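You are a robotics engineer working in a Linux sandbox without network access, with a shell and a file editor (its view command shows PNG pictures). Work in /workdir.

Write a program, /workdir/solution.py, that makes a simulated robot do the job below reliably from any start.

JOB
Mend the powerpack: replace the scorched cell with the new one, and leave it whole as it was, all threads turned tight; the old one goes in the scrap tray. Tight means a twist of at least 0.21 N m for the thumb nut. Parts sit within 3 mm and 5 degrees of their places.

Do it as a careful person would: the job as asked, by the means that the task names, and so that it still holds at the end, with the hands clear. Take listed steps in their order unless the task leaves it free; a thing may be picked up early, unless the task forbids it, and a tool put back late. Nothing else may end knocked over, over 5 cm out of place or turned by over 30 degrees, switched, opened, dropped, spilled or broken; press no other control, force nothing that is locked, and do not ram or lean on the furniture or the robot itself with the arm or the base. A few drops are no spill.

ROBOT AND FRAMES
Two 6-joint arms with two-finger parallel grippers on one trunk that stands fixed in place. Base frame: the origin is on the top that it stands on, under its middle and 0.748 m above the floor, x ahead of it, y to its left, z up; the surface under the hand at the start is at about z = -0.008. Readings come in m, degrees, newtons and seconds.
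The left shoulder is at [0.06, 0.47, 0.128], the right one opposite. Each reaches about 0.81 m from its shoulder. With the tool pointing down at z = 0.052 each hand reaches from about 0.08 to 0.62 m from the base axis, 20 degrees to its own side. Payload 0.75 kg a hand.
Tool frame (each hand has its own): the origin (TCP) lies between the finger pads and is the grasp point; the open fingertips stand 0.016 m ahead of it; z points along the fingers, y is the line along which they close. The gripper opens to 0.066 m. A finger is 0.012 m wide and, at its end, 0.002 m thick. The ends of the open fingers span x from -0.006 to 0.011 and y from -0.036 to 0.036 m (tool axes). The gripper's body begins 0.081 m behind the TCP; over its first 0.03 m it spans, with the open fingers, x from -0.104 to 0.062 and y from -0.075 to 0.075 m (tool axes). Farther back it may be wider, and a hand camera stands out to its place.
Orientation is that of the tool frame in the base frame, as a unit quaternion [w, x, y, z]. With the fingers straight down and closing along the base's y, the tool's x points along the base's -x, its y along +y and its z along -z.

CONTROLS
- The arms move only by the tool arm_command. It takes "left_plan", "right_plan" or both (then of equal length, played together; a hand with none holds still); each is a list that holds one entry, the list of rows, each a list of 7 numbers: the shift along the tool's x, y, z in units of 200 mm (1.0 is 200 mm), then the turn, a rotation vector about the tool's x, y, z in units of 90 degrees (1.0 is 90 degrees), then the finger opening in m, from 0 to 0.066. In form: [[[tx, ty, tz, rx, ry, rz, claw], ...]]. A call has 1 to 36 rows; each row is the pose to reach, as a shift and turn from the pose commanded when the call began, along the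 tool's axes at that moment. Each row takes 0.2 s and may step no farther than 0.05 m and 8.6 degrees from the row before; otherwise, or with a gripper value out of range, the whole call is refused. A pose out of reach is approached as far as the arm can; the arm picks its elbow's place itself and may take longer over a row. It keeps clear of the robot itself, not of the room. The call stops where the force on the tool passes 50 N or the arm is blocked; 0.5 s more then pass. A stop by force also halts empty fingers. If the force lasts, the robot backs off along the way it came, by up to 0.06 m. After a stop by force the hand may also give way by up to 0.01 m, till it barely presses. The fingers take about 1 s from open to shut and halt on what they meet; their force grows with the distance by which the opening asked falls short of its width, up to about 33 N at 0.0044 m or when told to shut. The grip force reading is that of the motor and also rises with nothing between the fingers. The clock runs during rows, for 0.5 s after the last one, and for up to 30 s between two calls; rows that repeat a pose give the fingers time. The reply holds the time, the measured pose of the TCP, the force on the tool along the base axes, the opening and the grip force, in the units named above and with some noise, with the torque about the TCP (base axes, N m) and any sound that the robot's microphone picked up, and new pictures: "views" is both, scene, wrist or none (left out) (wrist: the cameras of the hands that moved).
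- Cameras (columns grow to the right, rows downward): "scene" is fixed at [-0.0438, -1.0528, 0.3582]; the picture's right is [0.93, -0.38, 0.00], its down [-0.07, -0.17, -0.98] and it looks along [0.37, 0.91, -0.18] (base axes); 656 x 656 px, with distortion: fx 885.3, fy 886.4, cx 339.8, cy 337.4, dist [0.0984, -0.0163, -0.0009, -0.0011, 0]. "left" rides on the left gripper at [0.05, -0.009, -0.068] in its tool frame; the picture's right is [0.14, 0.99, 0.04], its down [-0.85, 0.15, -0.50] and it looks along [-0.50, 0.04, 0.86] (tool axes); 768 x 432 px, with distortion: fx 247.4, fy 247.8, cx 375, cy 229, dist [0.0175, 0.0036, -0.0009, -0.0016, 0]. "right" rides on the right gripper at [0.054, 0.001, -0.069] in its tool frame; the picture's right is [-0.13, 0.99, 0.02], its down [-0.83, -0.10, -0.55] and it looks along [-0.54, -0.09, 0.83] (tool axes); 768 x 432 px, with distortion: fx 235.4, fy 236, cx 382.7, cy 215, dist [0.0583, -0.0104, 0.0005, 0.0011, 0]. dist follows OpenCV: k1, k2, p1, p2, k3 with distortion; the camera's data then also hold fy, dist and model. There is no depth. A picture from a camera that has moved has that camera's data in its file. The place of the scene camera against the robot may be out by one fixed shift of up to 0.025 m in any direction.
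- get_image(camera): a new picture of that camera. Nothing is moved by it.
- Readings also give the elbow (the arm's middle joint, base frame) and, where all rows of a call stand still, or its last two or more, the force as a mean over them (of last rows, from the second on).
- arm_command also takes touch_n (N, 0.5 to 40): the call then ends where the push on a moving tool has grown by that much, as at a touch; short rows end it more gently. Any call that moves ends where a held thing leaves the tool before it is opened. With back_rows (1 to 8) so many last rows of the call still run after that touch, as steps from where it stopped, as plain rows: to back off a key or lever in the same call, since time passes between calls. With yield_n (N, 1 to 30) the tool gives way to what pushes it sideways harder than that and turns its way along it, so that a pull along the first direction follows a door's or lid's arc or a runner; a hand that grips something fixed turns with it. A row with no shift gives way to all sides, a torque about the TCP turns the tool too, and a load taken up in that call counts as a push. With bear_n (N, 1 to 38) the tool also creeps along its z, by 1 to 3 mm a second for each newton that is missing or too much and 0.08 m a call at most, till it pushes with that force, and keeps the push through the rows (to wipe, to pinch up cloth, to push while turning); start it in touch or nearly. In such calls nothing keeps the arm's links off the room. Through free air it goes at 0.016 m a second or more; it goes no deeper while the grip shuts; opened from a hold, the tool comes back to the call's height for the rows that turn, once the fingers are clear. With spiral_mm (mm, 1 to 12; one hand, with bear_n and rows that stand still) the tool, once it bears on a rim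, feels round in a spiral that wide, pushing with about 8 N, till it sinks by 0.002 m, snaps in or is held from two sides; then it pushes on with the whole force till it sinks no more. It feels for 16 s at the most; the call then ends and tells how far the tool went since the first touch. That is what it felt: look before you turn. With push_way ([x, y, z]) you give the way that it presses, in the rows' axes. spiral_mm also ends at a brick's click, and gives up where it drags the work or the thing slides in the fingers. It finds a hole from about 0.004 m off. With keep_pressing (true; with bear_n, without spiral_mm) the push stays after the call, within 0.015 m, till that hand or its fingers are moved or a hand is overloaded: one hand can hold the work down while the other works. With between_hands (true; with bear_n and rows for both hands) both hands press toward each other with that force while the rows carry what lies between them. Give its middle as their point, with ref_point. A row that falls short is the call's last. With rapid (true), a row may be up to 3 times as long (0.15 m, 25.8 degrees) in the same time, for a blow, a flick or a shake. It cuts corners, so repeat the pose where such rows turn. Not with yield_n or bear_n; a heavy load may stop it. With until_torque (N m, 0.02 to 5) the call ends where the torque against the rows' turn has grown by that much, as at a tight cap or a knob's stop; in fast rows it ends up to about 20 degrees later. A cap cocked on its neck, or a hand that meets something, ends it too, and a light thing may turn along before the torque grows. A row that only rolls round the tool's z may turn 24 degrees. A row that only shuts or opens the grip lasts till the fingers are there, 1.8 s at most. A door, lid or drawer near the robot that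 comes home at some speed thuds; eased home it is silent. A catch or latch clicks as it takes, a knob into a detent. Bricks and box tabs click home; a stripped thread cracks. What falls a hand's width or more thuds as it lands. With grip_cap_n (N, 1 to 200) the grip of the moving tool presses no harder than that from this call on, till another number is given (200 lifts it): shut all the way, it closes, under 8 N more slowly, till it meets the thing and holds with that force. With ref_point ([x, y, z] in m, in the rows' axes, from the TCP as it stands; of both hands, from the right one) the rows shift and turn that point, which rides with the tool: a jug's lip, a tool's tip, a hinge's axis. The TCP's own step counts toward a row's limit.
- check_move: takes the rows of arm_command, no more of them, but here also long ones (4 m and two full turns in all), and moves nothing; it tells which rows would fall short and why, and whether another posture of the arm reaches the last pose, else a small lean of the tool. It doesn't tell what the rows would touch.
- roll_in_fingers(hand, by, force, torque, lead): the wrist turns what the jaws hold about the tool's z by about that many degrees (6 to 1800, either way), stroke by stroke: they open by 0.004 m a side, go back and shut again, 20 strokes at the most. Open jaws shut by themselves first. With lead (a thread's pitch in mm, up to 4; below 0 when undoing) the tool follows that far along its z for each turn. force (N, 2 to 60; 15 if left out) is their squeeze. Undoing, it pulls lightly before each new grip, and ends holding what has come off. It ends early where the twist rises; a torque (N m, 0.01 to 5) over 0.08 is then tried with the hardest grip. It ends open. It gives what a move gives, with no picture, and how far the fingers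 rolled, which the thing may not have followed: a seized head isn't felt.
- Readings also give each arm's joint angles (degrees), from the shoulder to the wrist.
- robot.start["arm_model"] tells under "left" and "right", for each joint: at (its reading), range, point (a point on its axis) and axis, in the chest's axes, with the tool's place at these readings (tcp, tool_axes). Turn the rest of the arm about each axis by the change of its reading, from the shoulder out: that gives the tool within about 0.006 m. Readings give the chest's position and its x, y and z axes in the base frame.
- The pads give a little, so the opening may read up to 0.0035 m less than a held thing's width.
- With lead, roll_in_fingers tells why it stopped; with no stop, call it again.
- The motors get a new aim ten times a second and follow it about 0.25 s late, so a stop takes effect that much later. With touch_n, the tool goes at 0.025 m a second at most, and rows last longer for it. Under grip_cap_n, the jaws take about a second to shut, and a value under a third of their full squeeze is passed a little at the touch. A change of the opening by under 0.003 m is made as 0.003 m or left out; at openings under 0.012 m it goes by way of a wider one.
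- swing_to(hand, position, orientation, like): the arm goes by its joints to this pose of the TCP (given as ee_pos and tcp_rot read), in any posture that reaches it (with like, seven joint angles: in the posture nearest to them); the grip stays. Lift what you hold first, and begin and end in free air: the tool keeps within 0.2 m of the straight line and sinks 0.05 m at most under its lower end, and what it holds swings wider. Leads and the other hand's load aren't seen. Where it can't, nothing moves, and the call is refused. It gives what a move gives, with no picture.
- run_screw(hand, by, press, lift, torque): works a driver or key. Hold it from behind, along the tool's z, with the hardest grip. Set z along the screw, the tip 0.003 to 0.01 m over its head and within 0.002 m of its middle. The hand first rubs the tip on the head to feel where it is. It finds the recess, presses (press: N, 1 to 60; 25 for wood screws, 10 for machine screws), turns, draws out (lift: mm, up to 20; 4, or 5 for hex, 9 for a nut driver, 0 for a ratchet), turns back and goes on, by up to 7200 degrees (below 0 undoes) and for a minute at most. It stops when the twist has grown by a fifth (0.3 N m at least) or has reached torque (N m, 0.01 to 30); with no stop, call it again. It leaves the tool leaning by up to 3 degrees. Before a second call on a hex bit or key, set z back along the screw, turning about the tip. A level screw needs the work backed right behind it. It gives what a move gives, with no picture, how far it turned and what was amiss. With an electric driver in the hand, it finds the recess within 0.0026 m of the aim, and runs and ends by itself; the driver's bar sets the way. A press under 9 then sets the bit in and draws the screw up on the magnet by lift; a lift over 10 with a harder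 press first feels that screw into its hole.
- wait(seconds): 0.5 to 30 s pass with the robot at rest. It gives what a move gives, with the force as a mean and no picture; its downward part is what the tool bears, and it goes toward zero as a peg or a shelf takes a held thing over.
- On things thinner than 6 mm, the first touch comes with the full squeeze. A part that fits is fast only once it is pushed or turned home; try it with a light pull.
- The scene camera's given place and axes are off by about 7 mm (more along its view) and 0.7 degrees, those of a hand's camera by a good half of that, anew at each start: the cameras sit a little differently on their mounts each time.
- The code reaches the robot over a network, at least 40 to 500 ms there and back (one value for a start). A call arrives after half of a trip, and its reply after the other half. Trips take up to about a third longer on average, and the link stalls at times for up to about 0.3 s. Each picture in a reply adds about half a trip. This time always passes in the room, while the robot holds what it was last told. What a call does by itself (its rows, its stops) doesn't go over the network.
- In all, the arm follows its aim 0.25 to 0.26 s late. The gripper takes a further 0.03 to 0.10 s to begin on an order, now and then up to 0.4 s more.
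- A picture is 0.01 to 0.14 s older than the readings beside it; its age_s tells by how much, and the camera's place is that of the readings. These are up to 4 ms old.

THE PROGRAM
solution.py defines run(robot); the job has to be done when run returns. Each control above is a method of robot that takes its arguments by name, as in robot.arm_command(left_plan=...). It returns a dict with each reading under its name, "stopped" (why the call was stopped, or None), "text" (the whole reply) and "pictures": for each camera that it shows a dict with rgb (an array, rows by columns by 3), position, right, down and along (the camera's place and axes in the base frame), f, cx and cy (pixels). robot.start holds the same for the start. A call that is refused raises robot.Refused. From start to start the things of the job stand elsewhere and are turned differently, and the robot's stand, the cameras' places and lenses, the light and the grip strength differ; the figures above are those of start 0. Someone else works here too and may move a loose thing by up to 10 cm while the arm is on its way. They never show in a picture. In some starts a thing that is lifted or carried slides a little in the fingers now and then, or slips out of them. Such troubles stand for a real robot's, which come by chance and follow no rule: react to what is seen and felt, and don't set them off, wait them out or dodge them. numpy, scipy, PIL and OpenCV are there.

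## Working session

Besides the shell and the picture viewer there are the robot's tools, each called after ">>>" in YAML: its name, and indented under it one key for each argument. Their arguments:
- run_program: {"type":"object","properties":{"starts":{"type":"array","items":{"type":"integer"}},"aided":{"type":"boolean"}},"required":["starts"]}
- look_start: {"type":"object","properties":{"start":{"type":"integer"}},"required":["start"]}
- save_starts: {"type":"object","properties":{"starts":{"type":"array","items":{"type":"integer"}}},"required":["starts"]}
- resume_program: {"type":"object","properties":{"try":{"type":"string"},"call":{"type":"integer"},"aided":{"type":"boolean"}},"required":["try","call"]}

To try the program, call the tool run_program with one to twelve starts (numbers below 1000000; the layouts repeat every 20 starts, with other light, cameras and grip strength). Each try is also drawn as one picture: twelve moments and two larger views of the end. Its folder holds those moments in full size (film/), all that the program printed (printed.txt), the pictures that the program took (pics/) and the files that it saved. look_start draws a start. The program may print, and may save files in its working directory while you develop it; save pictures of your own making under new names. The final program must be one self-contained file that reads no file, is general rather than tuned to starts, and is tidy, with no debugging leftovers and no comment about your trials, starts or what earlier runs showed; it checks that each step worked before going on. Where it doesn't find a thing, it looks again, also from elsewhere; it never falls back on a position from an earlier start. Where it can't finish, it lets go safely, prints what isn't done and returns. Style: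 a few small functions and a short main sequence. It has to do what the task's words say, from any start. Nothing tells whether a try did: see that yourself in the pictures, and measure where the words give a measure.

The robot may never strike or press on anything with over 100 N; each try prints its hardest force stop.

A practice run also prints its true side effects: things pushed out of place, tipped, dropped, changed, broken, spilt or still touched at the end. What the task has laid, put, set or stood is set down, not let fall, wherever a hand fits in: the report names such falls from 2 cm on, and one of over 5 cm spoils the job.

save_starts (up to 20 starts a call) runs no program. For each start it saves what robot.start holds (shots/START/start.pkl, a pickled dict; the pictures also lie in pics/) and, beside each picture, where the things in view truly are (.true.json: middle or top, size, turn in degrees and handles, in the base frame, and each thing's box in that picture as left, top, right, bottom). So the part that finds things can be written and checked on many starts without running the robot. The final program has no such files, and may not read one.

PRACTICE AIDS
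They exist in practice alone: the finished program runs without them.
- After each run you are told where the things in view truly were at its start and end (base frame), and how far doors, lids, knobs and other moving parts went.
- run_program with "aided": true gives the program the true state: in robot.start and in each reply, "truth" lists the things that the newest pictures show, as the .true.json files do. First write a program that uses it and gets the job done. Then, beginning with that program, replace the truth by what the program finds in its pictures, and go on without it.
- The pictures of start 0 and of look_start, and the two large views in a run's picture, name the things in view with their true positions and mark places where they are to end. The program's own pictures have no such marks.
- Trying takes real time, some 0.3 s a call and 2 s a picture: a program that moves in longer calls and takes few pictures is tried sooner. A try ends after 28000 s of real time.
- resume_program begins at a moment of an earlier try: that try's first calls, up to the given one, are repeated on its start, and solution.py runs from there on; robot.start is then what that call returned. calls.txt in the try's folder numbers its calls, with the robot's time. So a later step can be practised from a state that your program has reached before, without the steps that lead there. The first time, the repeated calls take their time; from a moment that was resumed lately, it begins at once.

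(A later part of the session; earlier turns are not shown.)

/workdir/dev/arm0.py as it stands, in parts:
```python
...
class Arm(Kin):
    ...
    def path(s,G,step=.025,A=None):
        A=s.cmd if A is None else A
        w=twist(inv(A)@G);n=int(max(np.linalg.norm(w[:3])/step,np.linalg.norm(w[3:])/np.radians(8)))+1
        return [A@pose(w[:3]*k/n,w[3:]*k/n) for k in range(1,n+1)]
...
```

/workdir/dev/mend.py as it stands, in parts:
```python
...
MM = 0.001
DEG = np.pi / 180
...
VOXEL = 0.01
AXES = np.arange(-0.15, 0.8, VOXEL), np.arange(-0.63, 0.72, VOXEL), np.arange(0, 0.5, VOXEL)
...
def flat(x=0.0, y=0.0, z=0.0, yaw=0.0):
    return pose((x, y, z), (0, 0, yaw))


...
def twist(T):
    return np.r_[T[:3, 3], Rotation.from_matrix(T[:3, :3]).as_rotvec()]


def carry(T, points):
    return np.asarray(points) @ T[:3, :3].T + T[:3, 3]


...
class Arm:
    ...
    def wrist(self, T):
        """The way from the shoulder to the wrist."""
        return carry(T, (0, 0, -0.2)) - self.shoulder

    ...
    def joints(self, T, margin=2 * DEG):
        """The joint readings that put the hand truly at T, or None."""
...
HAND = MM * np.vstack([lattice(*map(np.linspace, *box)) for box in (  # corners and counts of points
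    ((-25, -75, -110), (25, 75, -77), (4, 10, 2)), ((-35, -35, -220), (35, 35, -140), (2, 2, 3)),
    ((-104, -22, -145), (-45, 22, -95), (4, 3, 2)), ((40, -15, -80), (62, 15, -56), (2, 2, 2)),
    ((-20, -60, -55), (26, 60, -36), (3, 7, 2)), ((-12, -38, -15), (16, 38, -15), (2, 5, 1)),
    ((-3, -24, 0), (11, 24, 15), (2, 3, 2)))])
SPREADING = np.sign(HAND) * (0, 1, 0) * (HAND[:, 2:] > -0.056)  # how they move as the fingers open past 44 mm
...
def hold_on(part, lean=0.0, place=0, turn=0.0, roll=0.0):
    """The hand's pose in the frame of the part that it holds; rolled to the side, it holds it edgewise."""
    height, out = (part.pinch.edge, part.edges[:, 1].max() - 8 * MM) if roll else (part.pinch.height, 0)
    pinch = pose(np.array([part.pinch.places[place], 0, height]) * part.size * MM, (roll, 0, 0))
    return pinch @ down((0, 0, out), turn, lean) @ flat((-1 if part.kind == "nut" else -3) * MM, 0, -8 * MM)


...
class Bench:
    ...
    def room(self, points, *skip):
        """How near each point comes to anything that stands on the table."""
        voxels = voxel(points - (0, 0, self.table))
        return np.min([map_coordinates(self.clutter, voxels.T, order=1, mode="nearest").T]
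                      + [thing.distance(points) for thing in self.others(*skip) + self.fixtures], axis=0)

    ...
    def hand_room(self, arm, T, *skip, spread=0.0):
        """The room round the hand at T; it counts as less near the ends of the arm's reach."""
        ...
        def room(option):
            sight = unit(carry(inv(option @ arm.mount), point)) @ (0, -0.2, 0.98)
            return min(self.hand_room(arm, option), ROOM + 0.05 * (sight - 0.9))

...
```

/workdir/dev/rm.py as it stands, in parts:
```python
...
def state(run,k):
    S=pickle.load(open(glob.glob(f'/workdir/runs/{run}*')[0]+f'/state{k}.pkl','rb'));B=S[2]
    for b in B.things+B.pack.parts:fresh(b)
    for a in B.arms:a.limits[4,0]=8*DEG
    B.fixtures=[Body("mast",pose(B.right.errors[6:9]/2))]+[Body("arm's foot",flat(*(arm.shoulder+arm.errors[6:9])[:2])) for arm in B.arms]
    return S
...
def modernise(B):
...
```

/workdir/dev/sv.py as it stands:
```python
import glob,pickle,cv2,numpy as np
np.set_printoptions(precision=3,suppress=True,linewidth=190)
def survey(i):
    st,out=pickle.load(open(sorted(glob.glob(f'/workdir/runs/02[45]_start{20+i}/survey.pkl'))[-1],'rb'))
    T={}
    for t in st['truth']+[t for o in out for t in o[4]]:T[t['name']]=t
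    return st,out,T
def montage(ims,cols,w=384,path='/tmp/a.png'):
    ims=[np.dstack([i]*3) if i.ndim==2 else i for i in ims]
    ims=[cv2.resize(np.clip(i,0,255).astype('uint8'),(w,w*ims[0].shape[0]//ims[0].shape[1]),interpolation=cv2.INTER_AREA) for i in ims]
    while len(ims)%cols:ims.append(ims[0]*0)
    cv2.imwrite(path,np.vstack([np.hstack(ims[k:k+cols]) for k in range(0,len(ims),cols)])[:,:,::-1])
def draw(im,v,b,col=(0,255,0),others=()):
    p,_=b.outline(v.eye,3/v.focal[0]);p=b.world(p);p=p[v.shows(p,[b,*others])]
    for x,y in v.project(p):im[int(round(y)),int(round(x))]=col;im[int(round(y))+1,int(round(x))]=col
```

```bash
cd /workdir/dev; cat > /tmp/t.py <<'E'
import sys; sys.path.insert(0,'/workdir/dev')
from rm import *
n,p,B=state('066_start157',10)
H=(B.clutter<0).sum(2)*.01
print(H[8:22,32:46]*100)
H[5:22,30:50]=np.minimum(H[5:22,30:50],.105)
B.clutter=distance_transform_edt(AXES[2]>=H[...,None],VOXEL)-VOXEL/2
part=B.new;print(twist(part.T)*1e3);part.T=flat(.0716,-.2945,B.table);a=B.right
for lean in (25,-25,45,-45):
    o=[]
    for yaw in range(0,360,10):
        T=part.T@flat(yaw=yaw*DEG)@hold_on(part,lean*DEG);w=a.wrist(T)
        if norm(w[:2])<.24:continue
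        q=a.joints(T,-90*DEG)
        P=carry(T,HAND+(-.004)*SPREADING);r=B.room(P,part);k=r.argmin()
        ok=a.joints(T,8*DEG) is not None
        if ok and r[k]>0:print(lean,yaw,f'r{norm(w[:2]):.3f}',f'room {r[k]*1e3:.0f} at',(P[k]*1e3).round(),(HAND[k]*1e3).round(),round(B.hand_room(a,T,part,spread=-.004)*1e3))
E
python /tmp/t.py | cut -c1-170; grep -h -A12 '"mug"' /workdir/shots/17/pics/*.true.json | tr -d ' \n' | cut -c1-600
```

```text
[[ 0.  0.  0.  2.  2.  4.  0.  0.  0.  0.  0.  0.  0.  0.]
 [50. 50.  2.  2.  2.  2.  4.  0.  0.  0.  0.  0.  0.  0.]
 [50. 50. 50. 50. 50. 50.  4.  0.  0.  0.  0.  0.  0.  0.]
 [50. 50. 50. 50. 50. 50. 50. 50.  0.  0.  0.  0.  0.  0.]
 [50. 50. 50. 50. 50. 50. 50. 50. 50. 12.  0.  0.  0.  0.]
 [50. 50. 50. 50. 50. 50. 50. 50. 50. 16.  0.  0.  0.  0.]
 [ 0. 50. 50. 50. 50. 50. 50. 50. 50. 18.  8.  0.  0.  0.]
 [ 0.  0. 50. 50. 50. 50. 50. 50. 50. 18.  8.  0.  0.  0.]
 [ 0.  0.  0. 50. 50. 50. 50. 50. 50. 18.  0.  0.  0.  0.]
 [ 0.  0.  0.  0. 50. 50. 50. 50. 50. 18.  0.  0.  0.  0.]
 [ 0.  0.  0.  0.  0.  0.  8.  8.  0.  0.  0.  0.  0.  0.]
 [ 0.  0.  0.  0.  0.  0.  0.  0.  0.  0.  0.  0.  0.  0.]
 [ 0.  0.  0.  0.  0.  0.  0.  0.  0.  0.  0.  0.  0.  0.]
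 [ 0.  0.  0.  0.  0.  0.  0.  0.  0.  0.  0.  0.  0.  0.]]
[  65.7 -302.4   -6.8    0.     0.  1278.7]
25 220 r0.243 room 9 at [  34. -253.   90.] [-20. -60. -36.] 9
25 230 r0.250 room 2 at [  27. -260.   90.] [-20. -60. -36.] 2
-25 40 r0.248 room 9 at [  34. -253.   90.] [ 26.  60. -36.] 9
-25 50 r0.255 room 2 at [  27. -260.   90.] [ 26.  60. -36.] 2
-25 70 r0.264 room 0 at [  25. -258.   80.] [  3.  60. -36.] 0
-25 140 r0.241 room 2 at [ -22. -216.   97.] [-84.   0. -95.] 2
45 220 r0.296 room 4 at [ 161. -239.   61.] [ 62.  15. -80.] 4
-45 60 r0.317 room 5 at [ 158. -189.   52.] [-84. -22. -95.] 5
{"time_s":0.0,"things":[{"name":"powerpackbase","centre":[0.316,-0.011,0.06],"size":[0.237,0.078,0.14],"yaw":-98.0,"tilt":0,"foot_top_z":[-0.01,0.13],"box":[132,11,357,141]},{"name":"cell","centre":[0.073,-0.294,0.025],"size":[0.019,0.019,0.07],"yaw":7.0,"tilt":0,"foot_top_z":[-0.01,0.06]},{"name":"packhood","centre":[0.316,-0.011,0.054],"size":[0.228,0.06,0.106],"yaw":-98.0,"tilt":0,"foot_top_z":[0.001,0.108],"box":[13,7,352,163]},{"name":"carryinghandle","centre":[0.316,-0.011,0.126],"size":[0.224,0.026,0.037],"yaw":-98.0,"tilt":0,"foot_top_z":[0.108,0.144],"box":[11,37,327,147]},{"name":"th
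```

```bash
cd /workdir/dev; cat > /tmp/t.py <<'E'
import sys; sys.path.insert(0,'/workdir/dev')
from rm import *
from scipy.ndimage import label,maximum
for r in '055_start77 062_start117 066_start157 063_start126 066_start166 063_start132'.split():
    n,p,B=state(r,1);modernise(B);part=B.new
    for cap in (0,1):
        if cap:
            H=(B.clutter<0).sum(2)*.01
            L,k=label(H>0);W=2*maximum(distance_transform_edt(H>0,VOXEL),L,np.arange(k+1))
            B.clutter=distance_transform_edt(AXES[2]>=np.minimum(H,np.maximum(1.5*W[L],.105))[...,None],VOXEL)-VOXEL/2
        for pl in (0,10):
            o=[]
            for lean in (25,-25,35,-35,45,-45):
                R=np.array([max(B.hand_room(a,part.T@flat(z=pl*MM,yaw=yaw*DEG)@hold_on(part,lean*DEG),part,spread=-.004) for a in B.arms) for yaw in range(0,360,5)])
                o.append(f'{lean}: {R.max()*1e3:2.0f}mm/{(R>.002).sum()*5:3d}')
            print(r,'cap',cap,'place',f'{pl:2d}',' | '.join(o))
E
python /tmp/t.py | cut -c1-170
```

```text
055_start77 cap 0 place  0 25:  0mm/  0 | -25:  4mm/  5 | 35: 12mm/ 30 | -35:  0mm/  0 | 45:  7mm/ 10 | -45:  1mm/  0
055_start77 cap 0 place 10 25:  0mm/  0 | -25:  4mm/  5 | 35: 12mm/ 30 | -35:  5mm/ 10 | 45: 13mm/ 35 | -45:  2mm/  0
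055_start77 cap 1 place  0 25:  1mm/  0 | -25:  4mm/  5 | 35: 12mm/ 30 | -35:  0mm/  0 | 45:  7mm/ 10 | -45:  1mm/  0
055_start77 cap 1 place 10 25:  4mm/ 10 | -25:  6mm/ 15 | 35: 14mm/ 35 | -35:  5mm/ 20 | 45: 13mm/ 35 | -45:  4mm/  5
062_start117 cap 0 place  0 25:  0mm/  0 | -25:  2mm/  5 | 35: 13mm/ 30 | -35:  1mm/  0 | 45:  9mm/ 20 | -45:  0mm/  0
062_start117 cap 0 place 10 25:  0mm/  0 | -25:  2mm/  5 | 35: 13mm/ 30 | -35:  5mm/ 30 | 45: 14mm/ 35 | -45:  1mm/  0
062_start117 cap 1 place  0 25:  0mm/  0 | -25:  2mm/  5 | 35: 13mm/ 30 | -35:  1mm/  0 | 45:  9mm/ 20 | -45:  0mm/  0
062_start117 cap 1 place 10 25:  4mm/ 15 | -25:  6mm/ 25 | 35: 15mm/ 40 | -35:  5mm/ 40 | 45: 14mm/ 35 | -45:  2mm/  5
066_start157 cap 0 place  0 25:  0mm/  0 | -25:  1mm/  0 | 35: 13mm/ 25 | -35:  0mm/  0 | 45:  9mm/ 15 | -45:  0mm/  0
066_start157 cap 0 place 10 25:  0mm/  0 | -25:  1mm/  0 | 35: 15mm/ 25 | -35:  5mm/ 30 | 45: 13mm/ 40 | -45:  0mm/  0
066_start157 cap 1 place  0 25:  0mm/  0 | -25:  2mm/  5 | 35: 13mm/ 30 | -35:  0mm/  0 | 45:  9mm/ 15 | -45:  0mm/  0
066_start157 cap 1 place 10 25:  3mm/ 15 | -25:  5mm/ 25 | 35: 17mm/ 35 | -35:  5mm/ 45 | 45: 14mm/ 40 | -45:  1mm/  0
063_start126 cap 0 place  0 25:  8mm/ 90 | -25:  8mm/ 80 | 35:  9mm/ 85 | -35:  8mm/ 65 | 45:  9mm/ 75 | -45:  8mm/ 60
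063_start126 cap 0 place 10 25:  9mm/ 90 | -25:  8mm/ 80 | 35:  9mm/ 85 | -35:  8mm/ 75 | 45:  9mm/ 80 | -45:  8mm/ 95
063_start126 cap 1 place  0 25:  8mm/ 90 | -25:  8mm/ 80 | 35:  9mm/ 85 | -35:  8mm/ 65 | 45:  9mm/ 75 | -45:  8mm/ 60
063_start126 cap 1 place 10 25:  9mm/ 90 | -25:  8mm/ 80 | 35:  9mm/ 85 | -35:  8mm/ 75 | 45:  9mm/ 80 | -45:  8mm/ 95
066_start166 cap 0 place  0 25:  8mm/ 90 | -25:  8mm/ 80 | 35:  9mm/ 80 | -35:  8mm/ 65 | 45:  9mm/ 80 | -45:  8mm/ 60
066_start166 cap 0 place 10 25:  9mm/ 90 | -25:  8mm/ 80 | 35:  9mm/ 85 | -35:  8mm/ 75 | 45:  9mm/ 80 | -45:  8mm/ 95
066_start166 cap 1 place  0 25:  8mm/ 90 | -25:  8mm/ 80 | 35:  9mm/ 80 | -35:  8mm/ 65 | 45:  9mm/ 80 | -45:  8mm/ 60
066_start166 cap 1 place 10 25:  9mm/ 90 | -25:  8mm/ 80 | 35:  9mm/ 85 | -35:  8mm/ 75 | 45:  9mm/ 80 | -45:  8mm/ 95
063_start132 cap 0 place  0 25:  0mm/  0 | -25:  0mm/  0 | 35:  7mm/ 10 | -35:  0mm/  0 | 45: 19mm/ 30 | -45:  0mm/  0
063_start132 cap 0 place 10 25:  0mm/  0 | -25:  0mm/  0 | 35:  7mm/ 10 | -35:  6mm/ 15 | 45: 21mm/ 30 | -45:  0mm/  0
063_start132 cap 1 place  0 25:  0mm/  0 | -25:  0mm/  0 | 35:  7mm/ 10 | -35:  0mm/  0 | 45: 19mm/ 30 | -45:  0mm/  0
063_start132 cap 1 place 10 25:  0mm/  0 | -25:  0mm/  0 | 35:  7mm/ 10 | -35:  6mm/ 15 | 45: 21mm/ 30 | -45:  0mm/  0
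```

```bash
cd /workdir; cp -r src src_bak_066; wc -l src/*; cat src/60_skills.py
```

```text
  108 src/10_geometry.py
  244 src/20_shapes.py
  242 src/30_vision.py
  252 src/40_arm.py
   66 src/45_calib.py
  237 src/50_bench.py
  145 src/55_survey.py
  360 src/60_skills.py
  122 src/70_job.py
 1776 total
# ---------------------------------------------------------------- handling

IN_SEAT = np.array([2 * MM, 2 * MM, 1.5 * MM, 0.5 * DEG, 0.5 * DEG, 10 * DEG])
STROKE = 315 * DEG
BEARING, TIGHT = 0.18, 0.29  # twists as the wrist reads them, with about 0.05 N m of its own friction
HOLD_DOWN = 22.0


def aim_in_seat(bench, view, part):
    """Correct the pose of a part on the pack by the view."""
    last, pack, nut = part.T, copy(bench.pack), part.kind == "nut"
    pack.stack([other for other in pack.parts if other is not part])
    shifts = lattice([0], [0], (0, 3 * MM, 6 * MM), (0, 0.4))[:6 if nut else 1]
    guesses = [guess for shift in shifts for guess in around(last @ flat(*shift), 1.5 * MM)]
    if not match([view], part, guesses, [pack], IN_SEAT) and nut:
        bench.detach(part, astray=True)
        raise Trouble("the nut is not to be seen on its stud")
    part.T = level(upright(part), last[2, 3] + 2 * MM if nut else None)


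def aim_on_table(bench, view, part):
    """Correct the pose of a loose part by the view."""
    last, others = part.T, bench.others(part)
    if bench.stands(part):
        seen = find([view], part, others)
        part.T = upright(part)
    else:
        seen = match([view], part, around(last, 2 * MM), others, np.repeat([MM, 0.5 * DEG], 3), True)
    part.astray = not seen
    if part.astray or apart(part.T, last) > 0.012:
        raise Trouble(f"the {part.kind} has moved")


def grasp(bench, arm, part, hold):
    """Come down on the part, after a last look, and shut the fingers on it."""
    last, pinch = part.T, part.pinch
    arm.span = np.ptp(part.extent(hold))
    drift = abs(twist(inv(last @ hold) @ arm.true(arm.hover(last @ hold, 0.015)))[1])  # the hand comes down in an arc
    arm.claw = min(arm.span + pinch.clearance * MM + 2 * drift, pinch.widest * MM * part.size)
    bench.travel(arm, arm.true(arm.hover(last @ hold, 0.048)))
    (aim_in_seat if part in bench.pack.parts else aim_on_table)(bench, arm.look(), part)
    if pinch.symmetry > 1:
        spin = yaw_of(inv(part.T) @ last)
        part.T = part.T @ flat(yaw=spin - wrap(spin, np.pi / 4) * (part.kind == "nut"))
    goal = part.T @ hold
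    arm.follow([arm.hover(goal, 0.04)])
    arm.settle(goal)
    part.astray = True
    arm.dip(goal)
    if arm.hand[2, 3] < goal[2, 3] + 7 * MM:
        arm.set_claw(0)
    if arm.gap > arm.span + 2.5 * MM:
        bench.snags.append(goal)
        raise Trouble(f"the fingers do not get round the {part.kind}")
    if not arm.holds():
        raise Trouble(f"the fingers missed the {part.kind}")
    part.astray = False


def check_load(arm, *others):
    """Make sure that the load is in the fingers, and see how it sits there; they centre and square it."""
    part = arm.load
    if not arm.holds():
        raise Trouble(f"the {part.kind} has slipped out")
    if abs(arm.grip[1, 1]) < 0.5:
        return None
    square = pose(turn=np.cross(arm.grip[:3, 1], (0, np.sign(arm.grip[1, 1]), 0))) @ arm.grip
    arm.grip = flat(y=-square[1, 3]) @ square
    view, lengthwise = arm.look(), 2 * MM if part.pinch.symmetry > 1 else 0.15 * MM
    slides = np.arange(0, part.filling(margin=7 * MM)[:, 2].max() - part.pinch.height * MM, 3 * MM)
    height = part.pinch.edge or part.pinch.height  # it swivels about the middle of the pinch
    pivot = flat(z=height * MM * part.size)
    ghost = Body(part.kind, part.T @ pivot, part.size, moved(part.pieces, z=-height))
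    match([view], ghost, [flat(z=-slide) @ ghost.T for slide in slides], others,
          np.array([lengthwise, 0.3 * MM, 2 * MM, 0.5 * DEG, 1.5 * DEG, 0.3 * DEG]))
    part.T = ghost.T @ inv(pivot)
    arm.grip = inv(arm.hand) @ part.T
    return view


def lift(bench, arm):
    """Raise the load slowly, and clear of the studs if it is over the pack."""
    part, pack = arm.load, bench.pack
    part.T = arm.hand @ arm.grip
    over = pack.distance(part.world(part.filling()) * (1, 1, 0)).min() < 0.012
    rise = bench.table + (STUD_TOP * pack.size + 20 if over else 40) * MM - part.foot(part.T)
    if rise > 0 and over and arm.joints(flat(z=rise) @ arm.hand) is not None:
        arm.slide(flat(z=rise) @ arm.hand)
    elif rise > 0:
        arm.follow([arm.hover(arm.hand, rise)], 0.008)
    check_load(arm)


def set_down(arm, T, tolerance):
    """Lower the load till it rests, and let go if that is at T's height."""
    goal = T @ inv(arm.grip)
    for depth in np.arange(0, tolerance, 4 * MM):
        arm.dip(flat(z=-depth) @ goal, press=PRESS)
        if arm.rests():
            break
    if not arm.rests() or abs(arm.hand[2, 3] - goal[2, 3]) > tolerance:
        raise Trouble(f"the {arm.load.kind} does not come to rest where it should")
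    arm.load.T = flat(*(arm.hand - goal)[:2, 3]) @ T
    let_go(arm)


def let_go(arm):
    part, arm.load = arm.load, None
    arm.set_claw(max(arm.gap, arm.span) + (part.pinch.clearance if part else 10) * MM)


def lay(bench, arm, T):
    bench.travel(arm, arm.true(arm.hover(T @ inv(arm.grip), 0.04)))
    check_load(arm)
    arm.follow([arm.hover(T @ inv(arm.grip), 0.03)])
    arm.load.astray = tilt_of(T) > DEG
    set_down(arm, T, 0.012)
    if abs(arm.hand[2, 1]) > 0.45:  # a finger lies under the part
        arm.set_claw(arm.claw + 0.012)
        arm.slide(flat(*(-0.05 * unit(arm.hand[:2, 2]))) @ arm.hand)


def lay_aside(bench, arm, *users):
    """Lay the load on a free place, as near to standing as its hold allows."""
    part, hold = arm.load, inv(arm.grip)
    tilt = attitude(part, hold)
    users = [(user, inv(tilt) @ next_hold) for user, next_hold in users]
    if part.pinch.symmetry > 1 and tilt_of(tilt) > DEG:
        users = [(arm, hold_on(part, 45 * DEG))]
    lay(bench, arm, bench.spot(part, [(arm, hold), *users], tilt))


def at_seat(bench, part, way):
    """The part's pose in its seat, turned as the hand faces there: for a nut, ready to turn it that way."""
    T = bench.pack.seat(part)
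    bearing = bench.left.bearing(T[:3, 3])
    roll = -way * 143 * DEG if part.kind == "nut" else wrap(yaw_of(T) + np.pi * (part.home[0] < 0) - bearing)
    return flat(*T[:3, 3], bearing + np.clip(roll, -167 * DEG, 167 * DEG))


def pick_up(bench, arm, hold, part):
    """Pick the part up from the table; a plate that has just moved along itself still comes between the fingers."""
    part.T = bench.access(arm, hold, part, part.T)[1]
    grasp(bench, arm, part, hold)
    if part in bench.pack.layers and bench.stands(part) and np.allclose(hold, hold_on(part)):
        views, shifted = [arm.look()], [part.T @ flat(x) for x in np.arange(-0.1, 0.1, 6 * MM)]
        here, elsewhere = (match(views, copy(part), guesses, (), IN_SEAT) for guesses in ([part.T], shifted))
        part.astray = elsewhere > here + 0.05
        if part.astray:
            raise Trouble(f"the {part.kind} has moved")
    arm.load, arm.grip = part, inv(arm.hand) @ part.T
    lift(bench, arm)


def touches_on(bench, part):
    """The pairs of arm and pose with room to set the fingertips on top of a part that lies flat."""
    column = part.middle + lattice([0], [0], np.arange(0.06, -0.02, -MM))
    top = column[part.distance(column).argmin()]
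    if "cell" in part.kind or top[2] > bench.table + 0.045:
        return []
    hands = [down(top, yaw, lean) @ flat(-5 * MM, 0, -15.5 * MM)
             for lean, yaw in np.radians(lattice((0, 25, -25, 45), range(0, 360, 30)))]
    return [touch for touch in product(bench.arms, hands) if bench.hand_room(*touch, part) > 2 * MM]


def drag(bench, part, users):
    """Slide a flat part under the fingertips to where a pair of arm and hold has room for it; False if it can't."""
    touches = touches_on(bench, part)
    ways = [length * flat(yaw=yaw_of(part.T) + turn)[:2, 0]
            for length, turn in lattice((0.03, 0.06, 0.1, 0.15), np.radians(range(0, 360, 20)))]

    def touch_room(way, arm, T):
        return least(bench.hand_room(arm, flat(*way * share) @ T, part) for share in (1, 0.5, 0))

    def gaps(way):
        yield from (bench.floor_room(part, flat(*way * share) @ part.T) / share for share in (1, 0.75, 0.5, 0.25))
        yield most(touch_room(way, *touch) for touch in touches)
        yield most(bench.access(*user, part, flat(*way) @ part.T)[0] for user in users)

    if not touches or most(least(gaps(way)) for way in ways) < 3 * MM:
        return False
    way = roomiest(ways, lambda way: least(gaps(way)))
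    arm, T = roomiest(touches, lambda touch: touch_room(way, *touch))
    arm.claw = 0
    bench.travel(arm, arm.true(arm.hover(T, 0.04)))
    arm.settle(T)
    arm.dip(T, press=PRESS)
    part.T = flat(*way) @ part.T
    arm.follow([arm.solve(flat(*way * share, -5 * MM) @ arm.hand) for share in np.linspace(0, 1, 6)], 0.006)
    part.astray = not bench.stands(part)
    return True


def fetch(bench, arm, part):
    """Take the part; if it has tumbled or is out of the arm's reach, it is first set out by any hand and hold."""
    if part in bench.pack.parts:
        return take_out(bench, part)

    def room(user):
        return bench.access(*user, part, part.T)[0]

    plain = arm, hold_on(part, arm.lean)
    for enough in np.array([11, 5, 2.5, 2.5, 2.5]) * MM:
        locate(bench, bench.nearest(part.middle, arm), part)
        if bench.stands(part) and room(plain) > min(enough, ROOM / 3):
            return pick_up(bench, *plain, part)
        users = [(other, hold) for hold in all_holds(part) for other in bench.arms]
        if most(map(room, users)) > min(enough, 5 * MM) or not drag(bench, part, users):
            helper, hold = roomiest(users, room, enough)
            pick_up(bench, helper, hold, part)
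            lay_aside(bench, helper, plain)
    raise Trouble(f"the {arm.side} hand cannot get at the {part.kind}")


def grasp_in_seat(bench, part, way):
    locate(bench, bench.left, bench.pack)
    part.T = at_seat(bench, part, way)
    grasp(bench, bench.left, part, hold_on(part))


def take_out(bench, part):
    """Take the part off the pack."""
    arm, pack = bench.left, bench.pack
    grasp_in_seat(bench, part, 1)
    if part in pack.nuts:
        unscrew(arm, part, pack.seat(part))
    bench.detach(part)
    arm.load, arm.grip = part, inv(arm.hand) @ part.T
    lift(bench, arm)


def stroke(arm, nut, turn, height, force=0.0):
    """Turn the nut that far, or as far as the wrist goes, and return the twist.

    The shoulder bears toward the height. The force presses the pack on the table, lest it turn along.
    """
    if np.sign(turn) * arm.aim[5] > STROKE / 2 - 8 * DEG:
        regrip(arm, np.sign(turn))
    if not arm.holds():
        raise Trouble("the nut has left the fingers")
    start = arm.steady(np.clip((arm.hand[2, 3] - height) / (1.5 * MM), -0.7, 1.6) * (not force))
    turn = np.clip(start[5] + turn, -STROKE / 2, STROKE / 2) - start[5]
    aims = np.linspace(start, start + turn * ROLL, int(abs(turn) / (23 * DEG)) + 2)
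    press = -force * arm.forward(arm.q)[1][2] / STIFFNESS
    nut.free += turn
    arm.play([start + press / 2] * bool(force) + [*(aims + press), aims[-1] + press])
    torque = abs(arm.reply[arm.side + "_wrist_torque"][2])
    if force:
        arm.play([aims[-1] + press / 2, aims[-1]])
    return torque


def regrip(arm, way):
    """Open, roll back by whole flats of the nut, and shut again."""
    back = list(np.linspace(arm.steady(), arm.steady() - way * STROKE * ROLL, 15))
    arm.play(back[:1] * 2 + back + back[-1:] * 2, [0, 0] + [arm.gap + 0.01] * 16 + [0])


def unscrew(arm, nut, seat):
    """Turn the gripped nut off its thread, the hand rising with it."""
    top = (seat @ hold_on(nut))[2, 3] + 7.5 * MM * nut.size
    if not any(stroke(arm, nut, 22 * DEG, top, HOLD_DOWN) < BEARING for _ in range(4)):
        raise Trouble("the nut does not come loose")
    for height in np.minimum(arm.hand[2, 3] + 0.9 * MM * np.arange(1, 11), top):
        stroke(arm, nut, STROKE, height)
    nut.T = flat(*arm.hand[:2, 3], seat[2, 3] + 7.5 * MM * nut.size, yaw_of(arm.hand) + np.pi)


def tighten(arm, nut):
    """Screw the gripped nut down: by whole strokes while it is sure to run free, then feeling the twist."""
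    height, twists = arm.hand[2, 3], [0]
    while twists[-1] < 1.5 * TIGHT and (min(twists[-2:]) < BEARING or np.mean(twists[-2:]) < TIGHT):
        if nut.free < -9 * STROKE or min(twists[-6:]) > BEARING:
            raise Trouble("the nut does not come tight")
        if twists[-1] < BEARING:
            twists.append(stroke(arm, nut, -max(nut.free, 18 * DEG), height))
        else:
            twists.append(stroke(arm, nut, -(12 if twists[-1] < TIGHT else 6) * DEG, height, HOLD_DOWN))
    let_go(arm)


def peck(arm, pack, entry, bores):
    """Set the load lightly on its guides, and tell which of its bores sink onto them."""
    goal, point = entry @ inv(arm.grip), carry(arm.grip, bores.mean(0))
    arm.follow([arm.hover(goal, 0.012)])
    arm.settle(goal, point)
    arm.dip(goal, point, PRESS * (0.8 if len(bores) > 1 else 1))
    check_load(arm, pack)
    return (carry(entry, bores) - carry(arm.load.T, bores))[:, 2] > 2.8 * MM


def enter(arm, pack, entry, bores):
    """Feel for the guides; each try that fails tells something of where they stand."""
    errors = CHANCE.normal(size=(600, 4)) * (1.6 * MM, 1.6 * MM, 0, 0.7 * DEG * (len(bores) > 1))
    entries = [entry] + [entry @ flat(*error) for error in errors]
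    places = np.array([carry(T, bores) for T in entries])
    fits = 0.03 + 0.85 * np.exp(-(norm(places[:, None] - places, axis=-1) / (1.3 * MM)) ** 4)
    odds, best = np.ones(len(entries)), 0
    for _ in range(12):
        sunk = peck(arm, pack, entries[best], bores)
        if sunk.all():
            return
        odds *= np.where(sunk, fits[best], 1 - fits[best]).prod(1)
        best = np.argmax(fits.prod(2) @ odds)
    raise Trouble(f"the {arm.load.kind} does not slip into place")


def aim_at_seat(bench, part):
    """Hold the load over its seat and return the seat's pose as it is seen from there."""
    arm, pack = bench.left, bench.pack
    over = flat(z=((STUD_TOP - part.home[1]) * pack.size + (45 if part in pack.nuts else 28)) * MM)
    bench.travel(arm, over @ at_seat(bench, part, -1) @ inv(arm.grip))
    view = check_load(arm)
    if part not in pack.layers:
        slack = IN_SEAT * (0.25, 0.25, 1, 0.3, 0.3, 0.03)
        if match([view], pack, around(pack.T, 1.5 * MM), [part], slack, strict=False) < 0.4:
            raise Trouble("the pack has moved")
        pack.T = upright(pack)
    if part in pack.nuts:  # the parts round its stud lie a little off, as their holes have play
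        pack.T = level(pack.T, bench.table)
        stud = Body("stud", pack.seat(part), pack.size)
        match([view], stud, around(stud.T, MM), [part], IN_SEAT * (1, 1, 0.01, 0.1, 0.1, 0.01))
        pack.T = flat(*(stud.T - pack.seat(part))[:2, 3]) @ pack.T
    return at_seat(bench, part, -1)


def mount(bench, part):
    """Fetch the part and slip it into its seat; a nut is started on its thread."""
    arm, pack = bench.left, bench.pack
    locate(bench, arm, pack)
    fetch(bench, arm, part)
    seat = aim_at_seat(bench, part)
    depth, guide = 96 * (part.kind == "hood"), 27.5 if part.kind == "cell" else STUD_TOP
    bores = np.array([(x, 0, depth) for x in (STUDS if part in pack.layers else [0])]) * MM * pack.size
    entry = flat(z=(guide - depth - part.home[1]) * MM * pack.size) @ seat
    if part.kind in ("hood", "cell"):
        arm.settle(level(seat, arm.load.T[2, 3] - 5 * MM) @ inv(arm.grip), arm.grip[:3, 3])
        arm.slide(flat(z=0.02) @ entry @ inv(arm.grip))
    enter(arm, pack, entry, bores)
    if part not in pack.nuts:
        arm.slide(flat(z=8 * MM) @ seat @ inv(arm.grip))
        set_down(arm, seat, 4.5 * MM)
    bench.attach(part)
    if part in pack.nuts:
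        arm.load, part.free = None, 4.5 * STROKE
        stroke(arm, part, -STROKE, seat[2, 3])
        let_go(arm)


def free_hand(bench, arm):
    """After a mishap, lay aside what the hand still holds, or note where its load went astray."""
    if arm.load and arm.holds():
        lift(bench, arm)
        return lay_aside(bench, arm)
    if arm.load:
        arm.load.T, arm.load.astray = level(arm.hand @ arm.grip, bench.table), True
    if arm.claw == 0:
        let_go(arm)
```

```bash
cd /workdir; cat src/70_job.py; cat dev/ed.py dev/build.sh dev/go.sh
```

```text
# ---------------------------------------------------------------- the job

def work_place(bench):
    """The nearest place for the pack where the left hand has room to work on all of it."""
    arm, pack, ghost = bench.left, bench.pack, copy(bench)
    ghost.pack = copy(pack)
    reaches = [(pack.layers[3], 0, 0.17), (pack.layers[0], 0, 0), *product(pack.cells[::5], [0], (0.15, 0)),
               *product(pack.nuts, [0], [0.06]), *product(pack.nuts, np.linspace(-1, 1, 7), [0])]

    def room(T):
        ghost.pack.T = T
        hands = (flat(z=z) @ at_seat(ghost, part, way) @ hold_on(part) for part, way, z in reaches)
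        gap = least(bench.hand_room(arm, hand, pack) for hand in hands)
        return gap and min(gap, *(bench.floor_room(pack, between(pack.T, T, k / 4)) * (2 - k / 4) for k in range(1, 5)))

    shifts = lattice(0.02 * np.arange(-6, 7), 0.02 * np.arange(-4, 10), [0], 15 * DEG * np.arange(-4, 5))
    shifts = shifts[np.argsort(norm(shifts * (1, 1, 1, 0.08), axis=1))]
    return roomiest((flat(x, y) @ pack.T @ flat(yaw=turn) for x, y, _, turn in shifts), room)


def slide_pack(bench, T):
    """Slide the pack along the table, held by its sides; it is too heavy to be lifted."""
    arm, pack = bench.left, bench.pack
    for _ in range(4):
        locate(bench, arm, pack)
        if stride(pack.T, T) < 0.012:
            return
        grasp(bench, arm, pack, hold_on(pack))
        grip = inv(arm.hand) @ pack.T
        arm.haul(level(T, pack.T[2, 3]) @ inv(grip))
        pack.T = level(arm.hand @ grip, bench.table)
        let_go(arm)
    raise Trouble("the pack does not slide to its place")


def bring_pack_into_reach(bench):
    slide_pack(bench, work_place(bench))


def put_pack_back(bench):
    slide_pack(bench, bench.origin)


def take_off(bench, part, *helpers):
    place = bench.spot(part, [(arm, hold_on(part, arm.lean)) for arm in (bench.left, *helpers)])
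    fetch(bench, bench.left, part)
    lay(bench, bench.left, place)


def is_scrapped(bench, arm):
    for thing in (bench.tray, bench.old):
        locate(bench, bench.nearest(thing.middle, arm), thing)
    return (np.abs(bench.tray.local(bench.old.middle)[:2]) < (0.06, 0.042)).all()


def scrap_old_cell(bench):
    def in_tray(arm):
        floor, hold = level(bench.tray.T, bench.table + 3 * MM), hold_on(old, arm.lean)
        places = (bench.access(arm, hold, old, floor @ flat(x), bench.tray) for x in (0, 0.025, -0.025))
        return max(places, key=lambda place: min(place[0], ROOM))

    old = bench.old = bench.old or find_scorched(bench)
    old.kind = "old cell"
    arm = max(bench.arms, key=lambda arm: min(in_tray(arm)[0], ROOM))
    if old in bench.things and is_scrapped(bench, arm):
        return
    if arm is bench.right and old in bench.pack.parts:
        take_off(bench, old, arm)
    fetch(bench, arm, old)
    locate(bench, arm, bench.tray)
    lay(bench, arm, in_tray(arm)[1])
    if not is_scrapped(bench, arm):
        raise Trouble("the old cell is not in the tray")


def fit_new_cell(bench):
    bench.new.home = bench.old.home
    put_on(bench, bench.new)


def put_on(bench, part):
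    if part not in bench.pack.parts:
        mount(bench, part)
    if part in bench.pack.nuts:
        grasp_in_seat(bench, part, -1)
        tighten(bench.left, part)


def clear_hands(bench):
    bench.park(*bench.arms)


def attempt(bench, step, *parts):
    """Do a step, beginning it anew after a mishap; True once it has worked."""
    for _ in range(8):
        try:
            for arm in bench.arms:
                free_hand(bench, arm)
            step(bench, *parts)
            return True
        except (Trouble, ValueError, bench.left.robot.Refused) as trouble:
            print(f"{title(step, *parts)}: {trouble}")
    return False


def title(step, *parts):
    return " ".join(step.__name__.split("_") + [part.kind for part in parts])


def run(robot):
    bench = Bench(robot)
    nuts, layers = bench.pack.nuts, bench.pack.layers
    steps = [(survey,), (bring_pack_into_reach,),
             *[(take_off, part) for part in nuts + layers[::-1]],
             (scrap_old_cell,), (fit_new_cell,),
             *[(put_on, part) for part in layers + nuts[::-1]],
             (put_pack_back,)]
    while steps and attempt(bench, *steps[0]):
        del steps[0]
    attempt(bench, clear_hands)
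    if steps:
        print("Not done:", ", ".join(title(*step) for step in steps))
import glob
def sub(a,b):
    fs=[f for f in glob.glob('/workdir/src/*.py') if a in open(f).read()]
    assert len(fs)==1,(fs,a)
    s=open(fs[0]).read();assert s.count(a)==1,(fs,a,s.count(a));open(fs[0],'w').write(s.replace(a,b))
def cut(a,z,b):
    """replace from a up to (not including) z"""
    fs=[f for f in glob.glob('/workdir/src/*.py') if a in open(f).read()]
    assert len(fs)==1,(fs,a)
    s=open(fs[0]).read();assert s.count(a)==1,a;i=s.index(a);j=s.index(z,i+1) if z else len(s);open(fs[0],'w').write(s[:i]+b+s[j:])
cd /workdir && cat src/*.py > dev/mend.py
# go.sh [RUN STEP] [stop] : write the dev solution; env SKIP=list of steps to skip
sh /workdir/dev/build.sh; cd /workdir; S=/workdir/snap/$(date +%d%H%M%S); mkdir -p $S; cp dev/mend.py dev/tracing.py $S
A=""; if [ -n "$2" ]; then D=$(basename $(ls -d runs/$1* | head -1)); A=",resume=('$D',$2)"; [ -n "$3" ] && A="$A,stop=$3"; grep "STEP $2 " runs/$D/log.txt; fi
printf "import sys; sys.path[:0]=['$S','/workdir/dev']\nimport tracing\ndef run(robot): tracing.run(robot$A,skip=[$SKIP])\n" > solution.py
```

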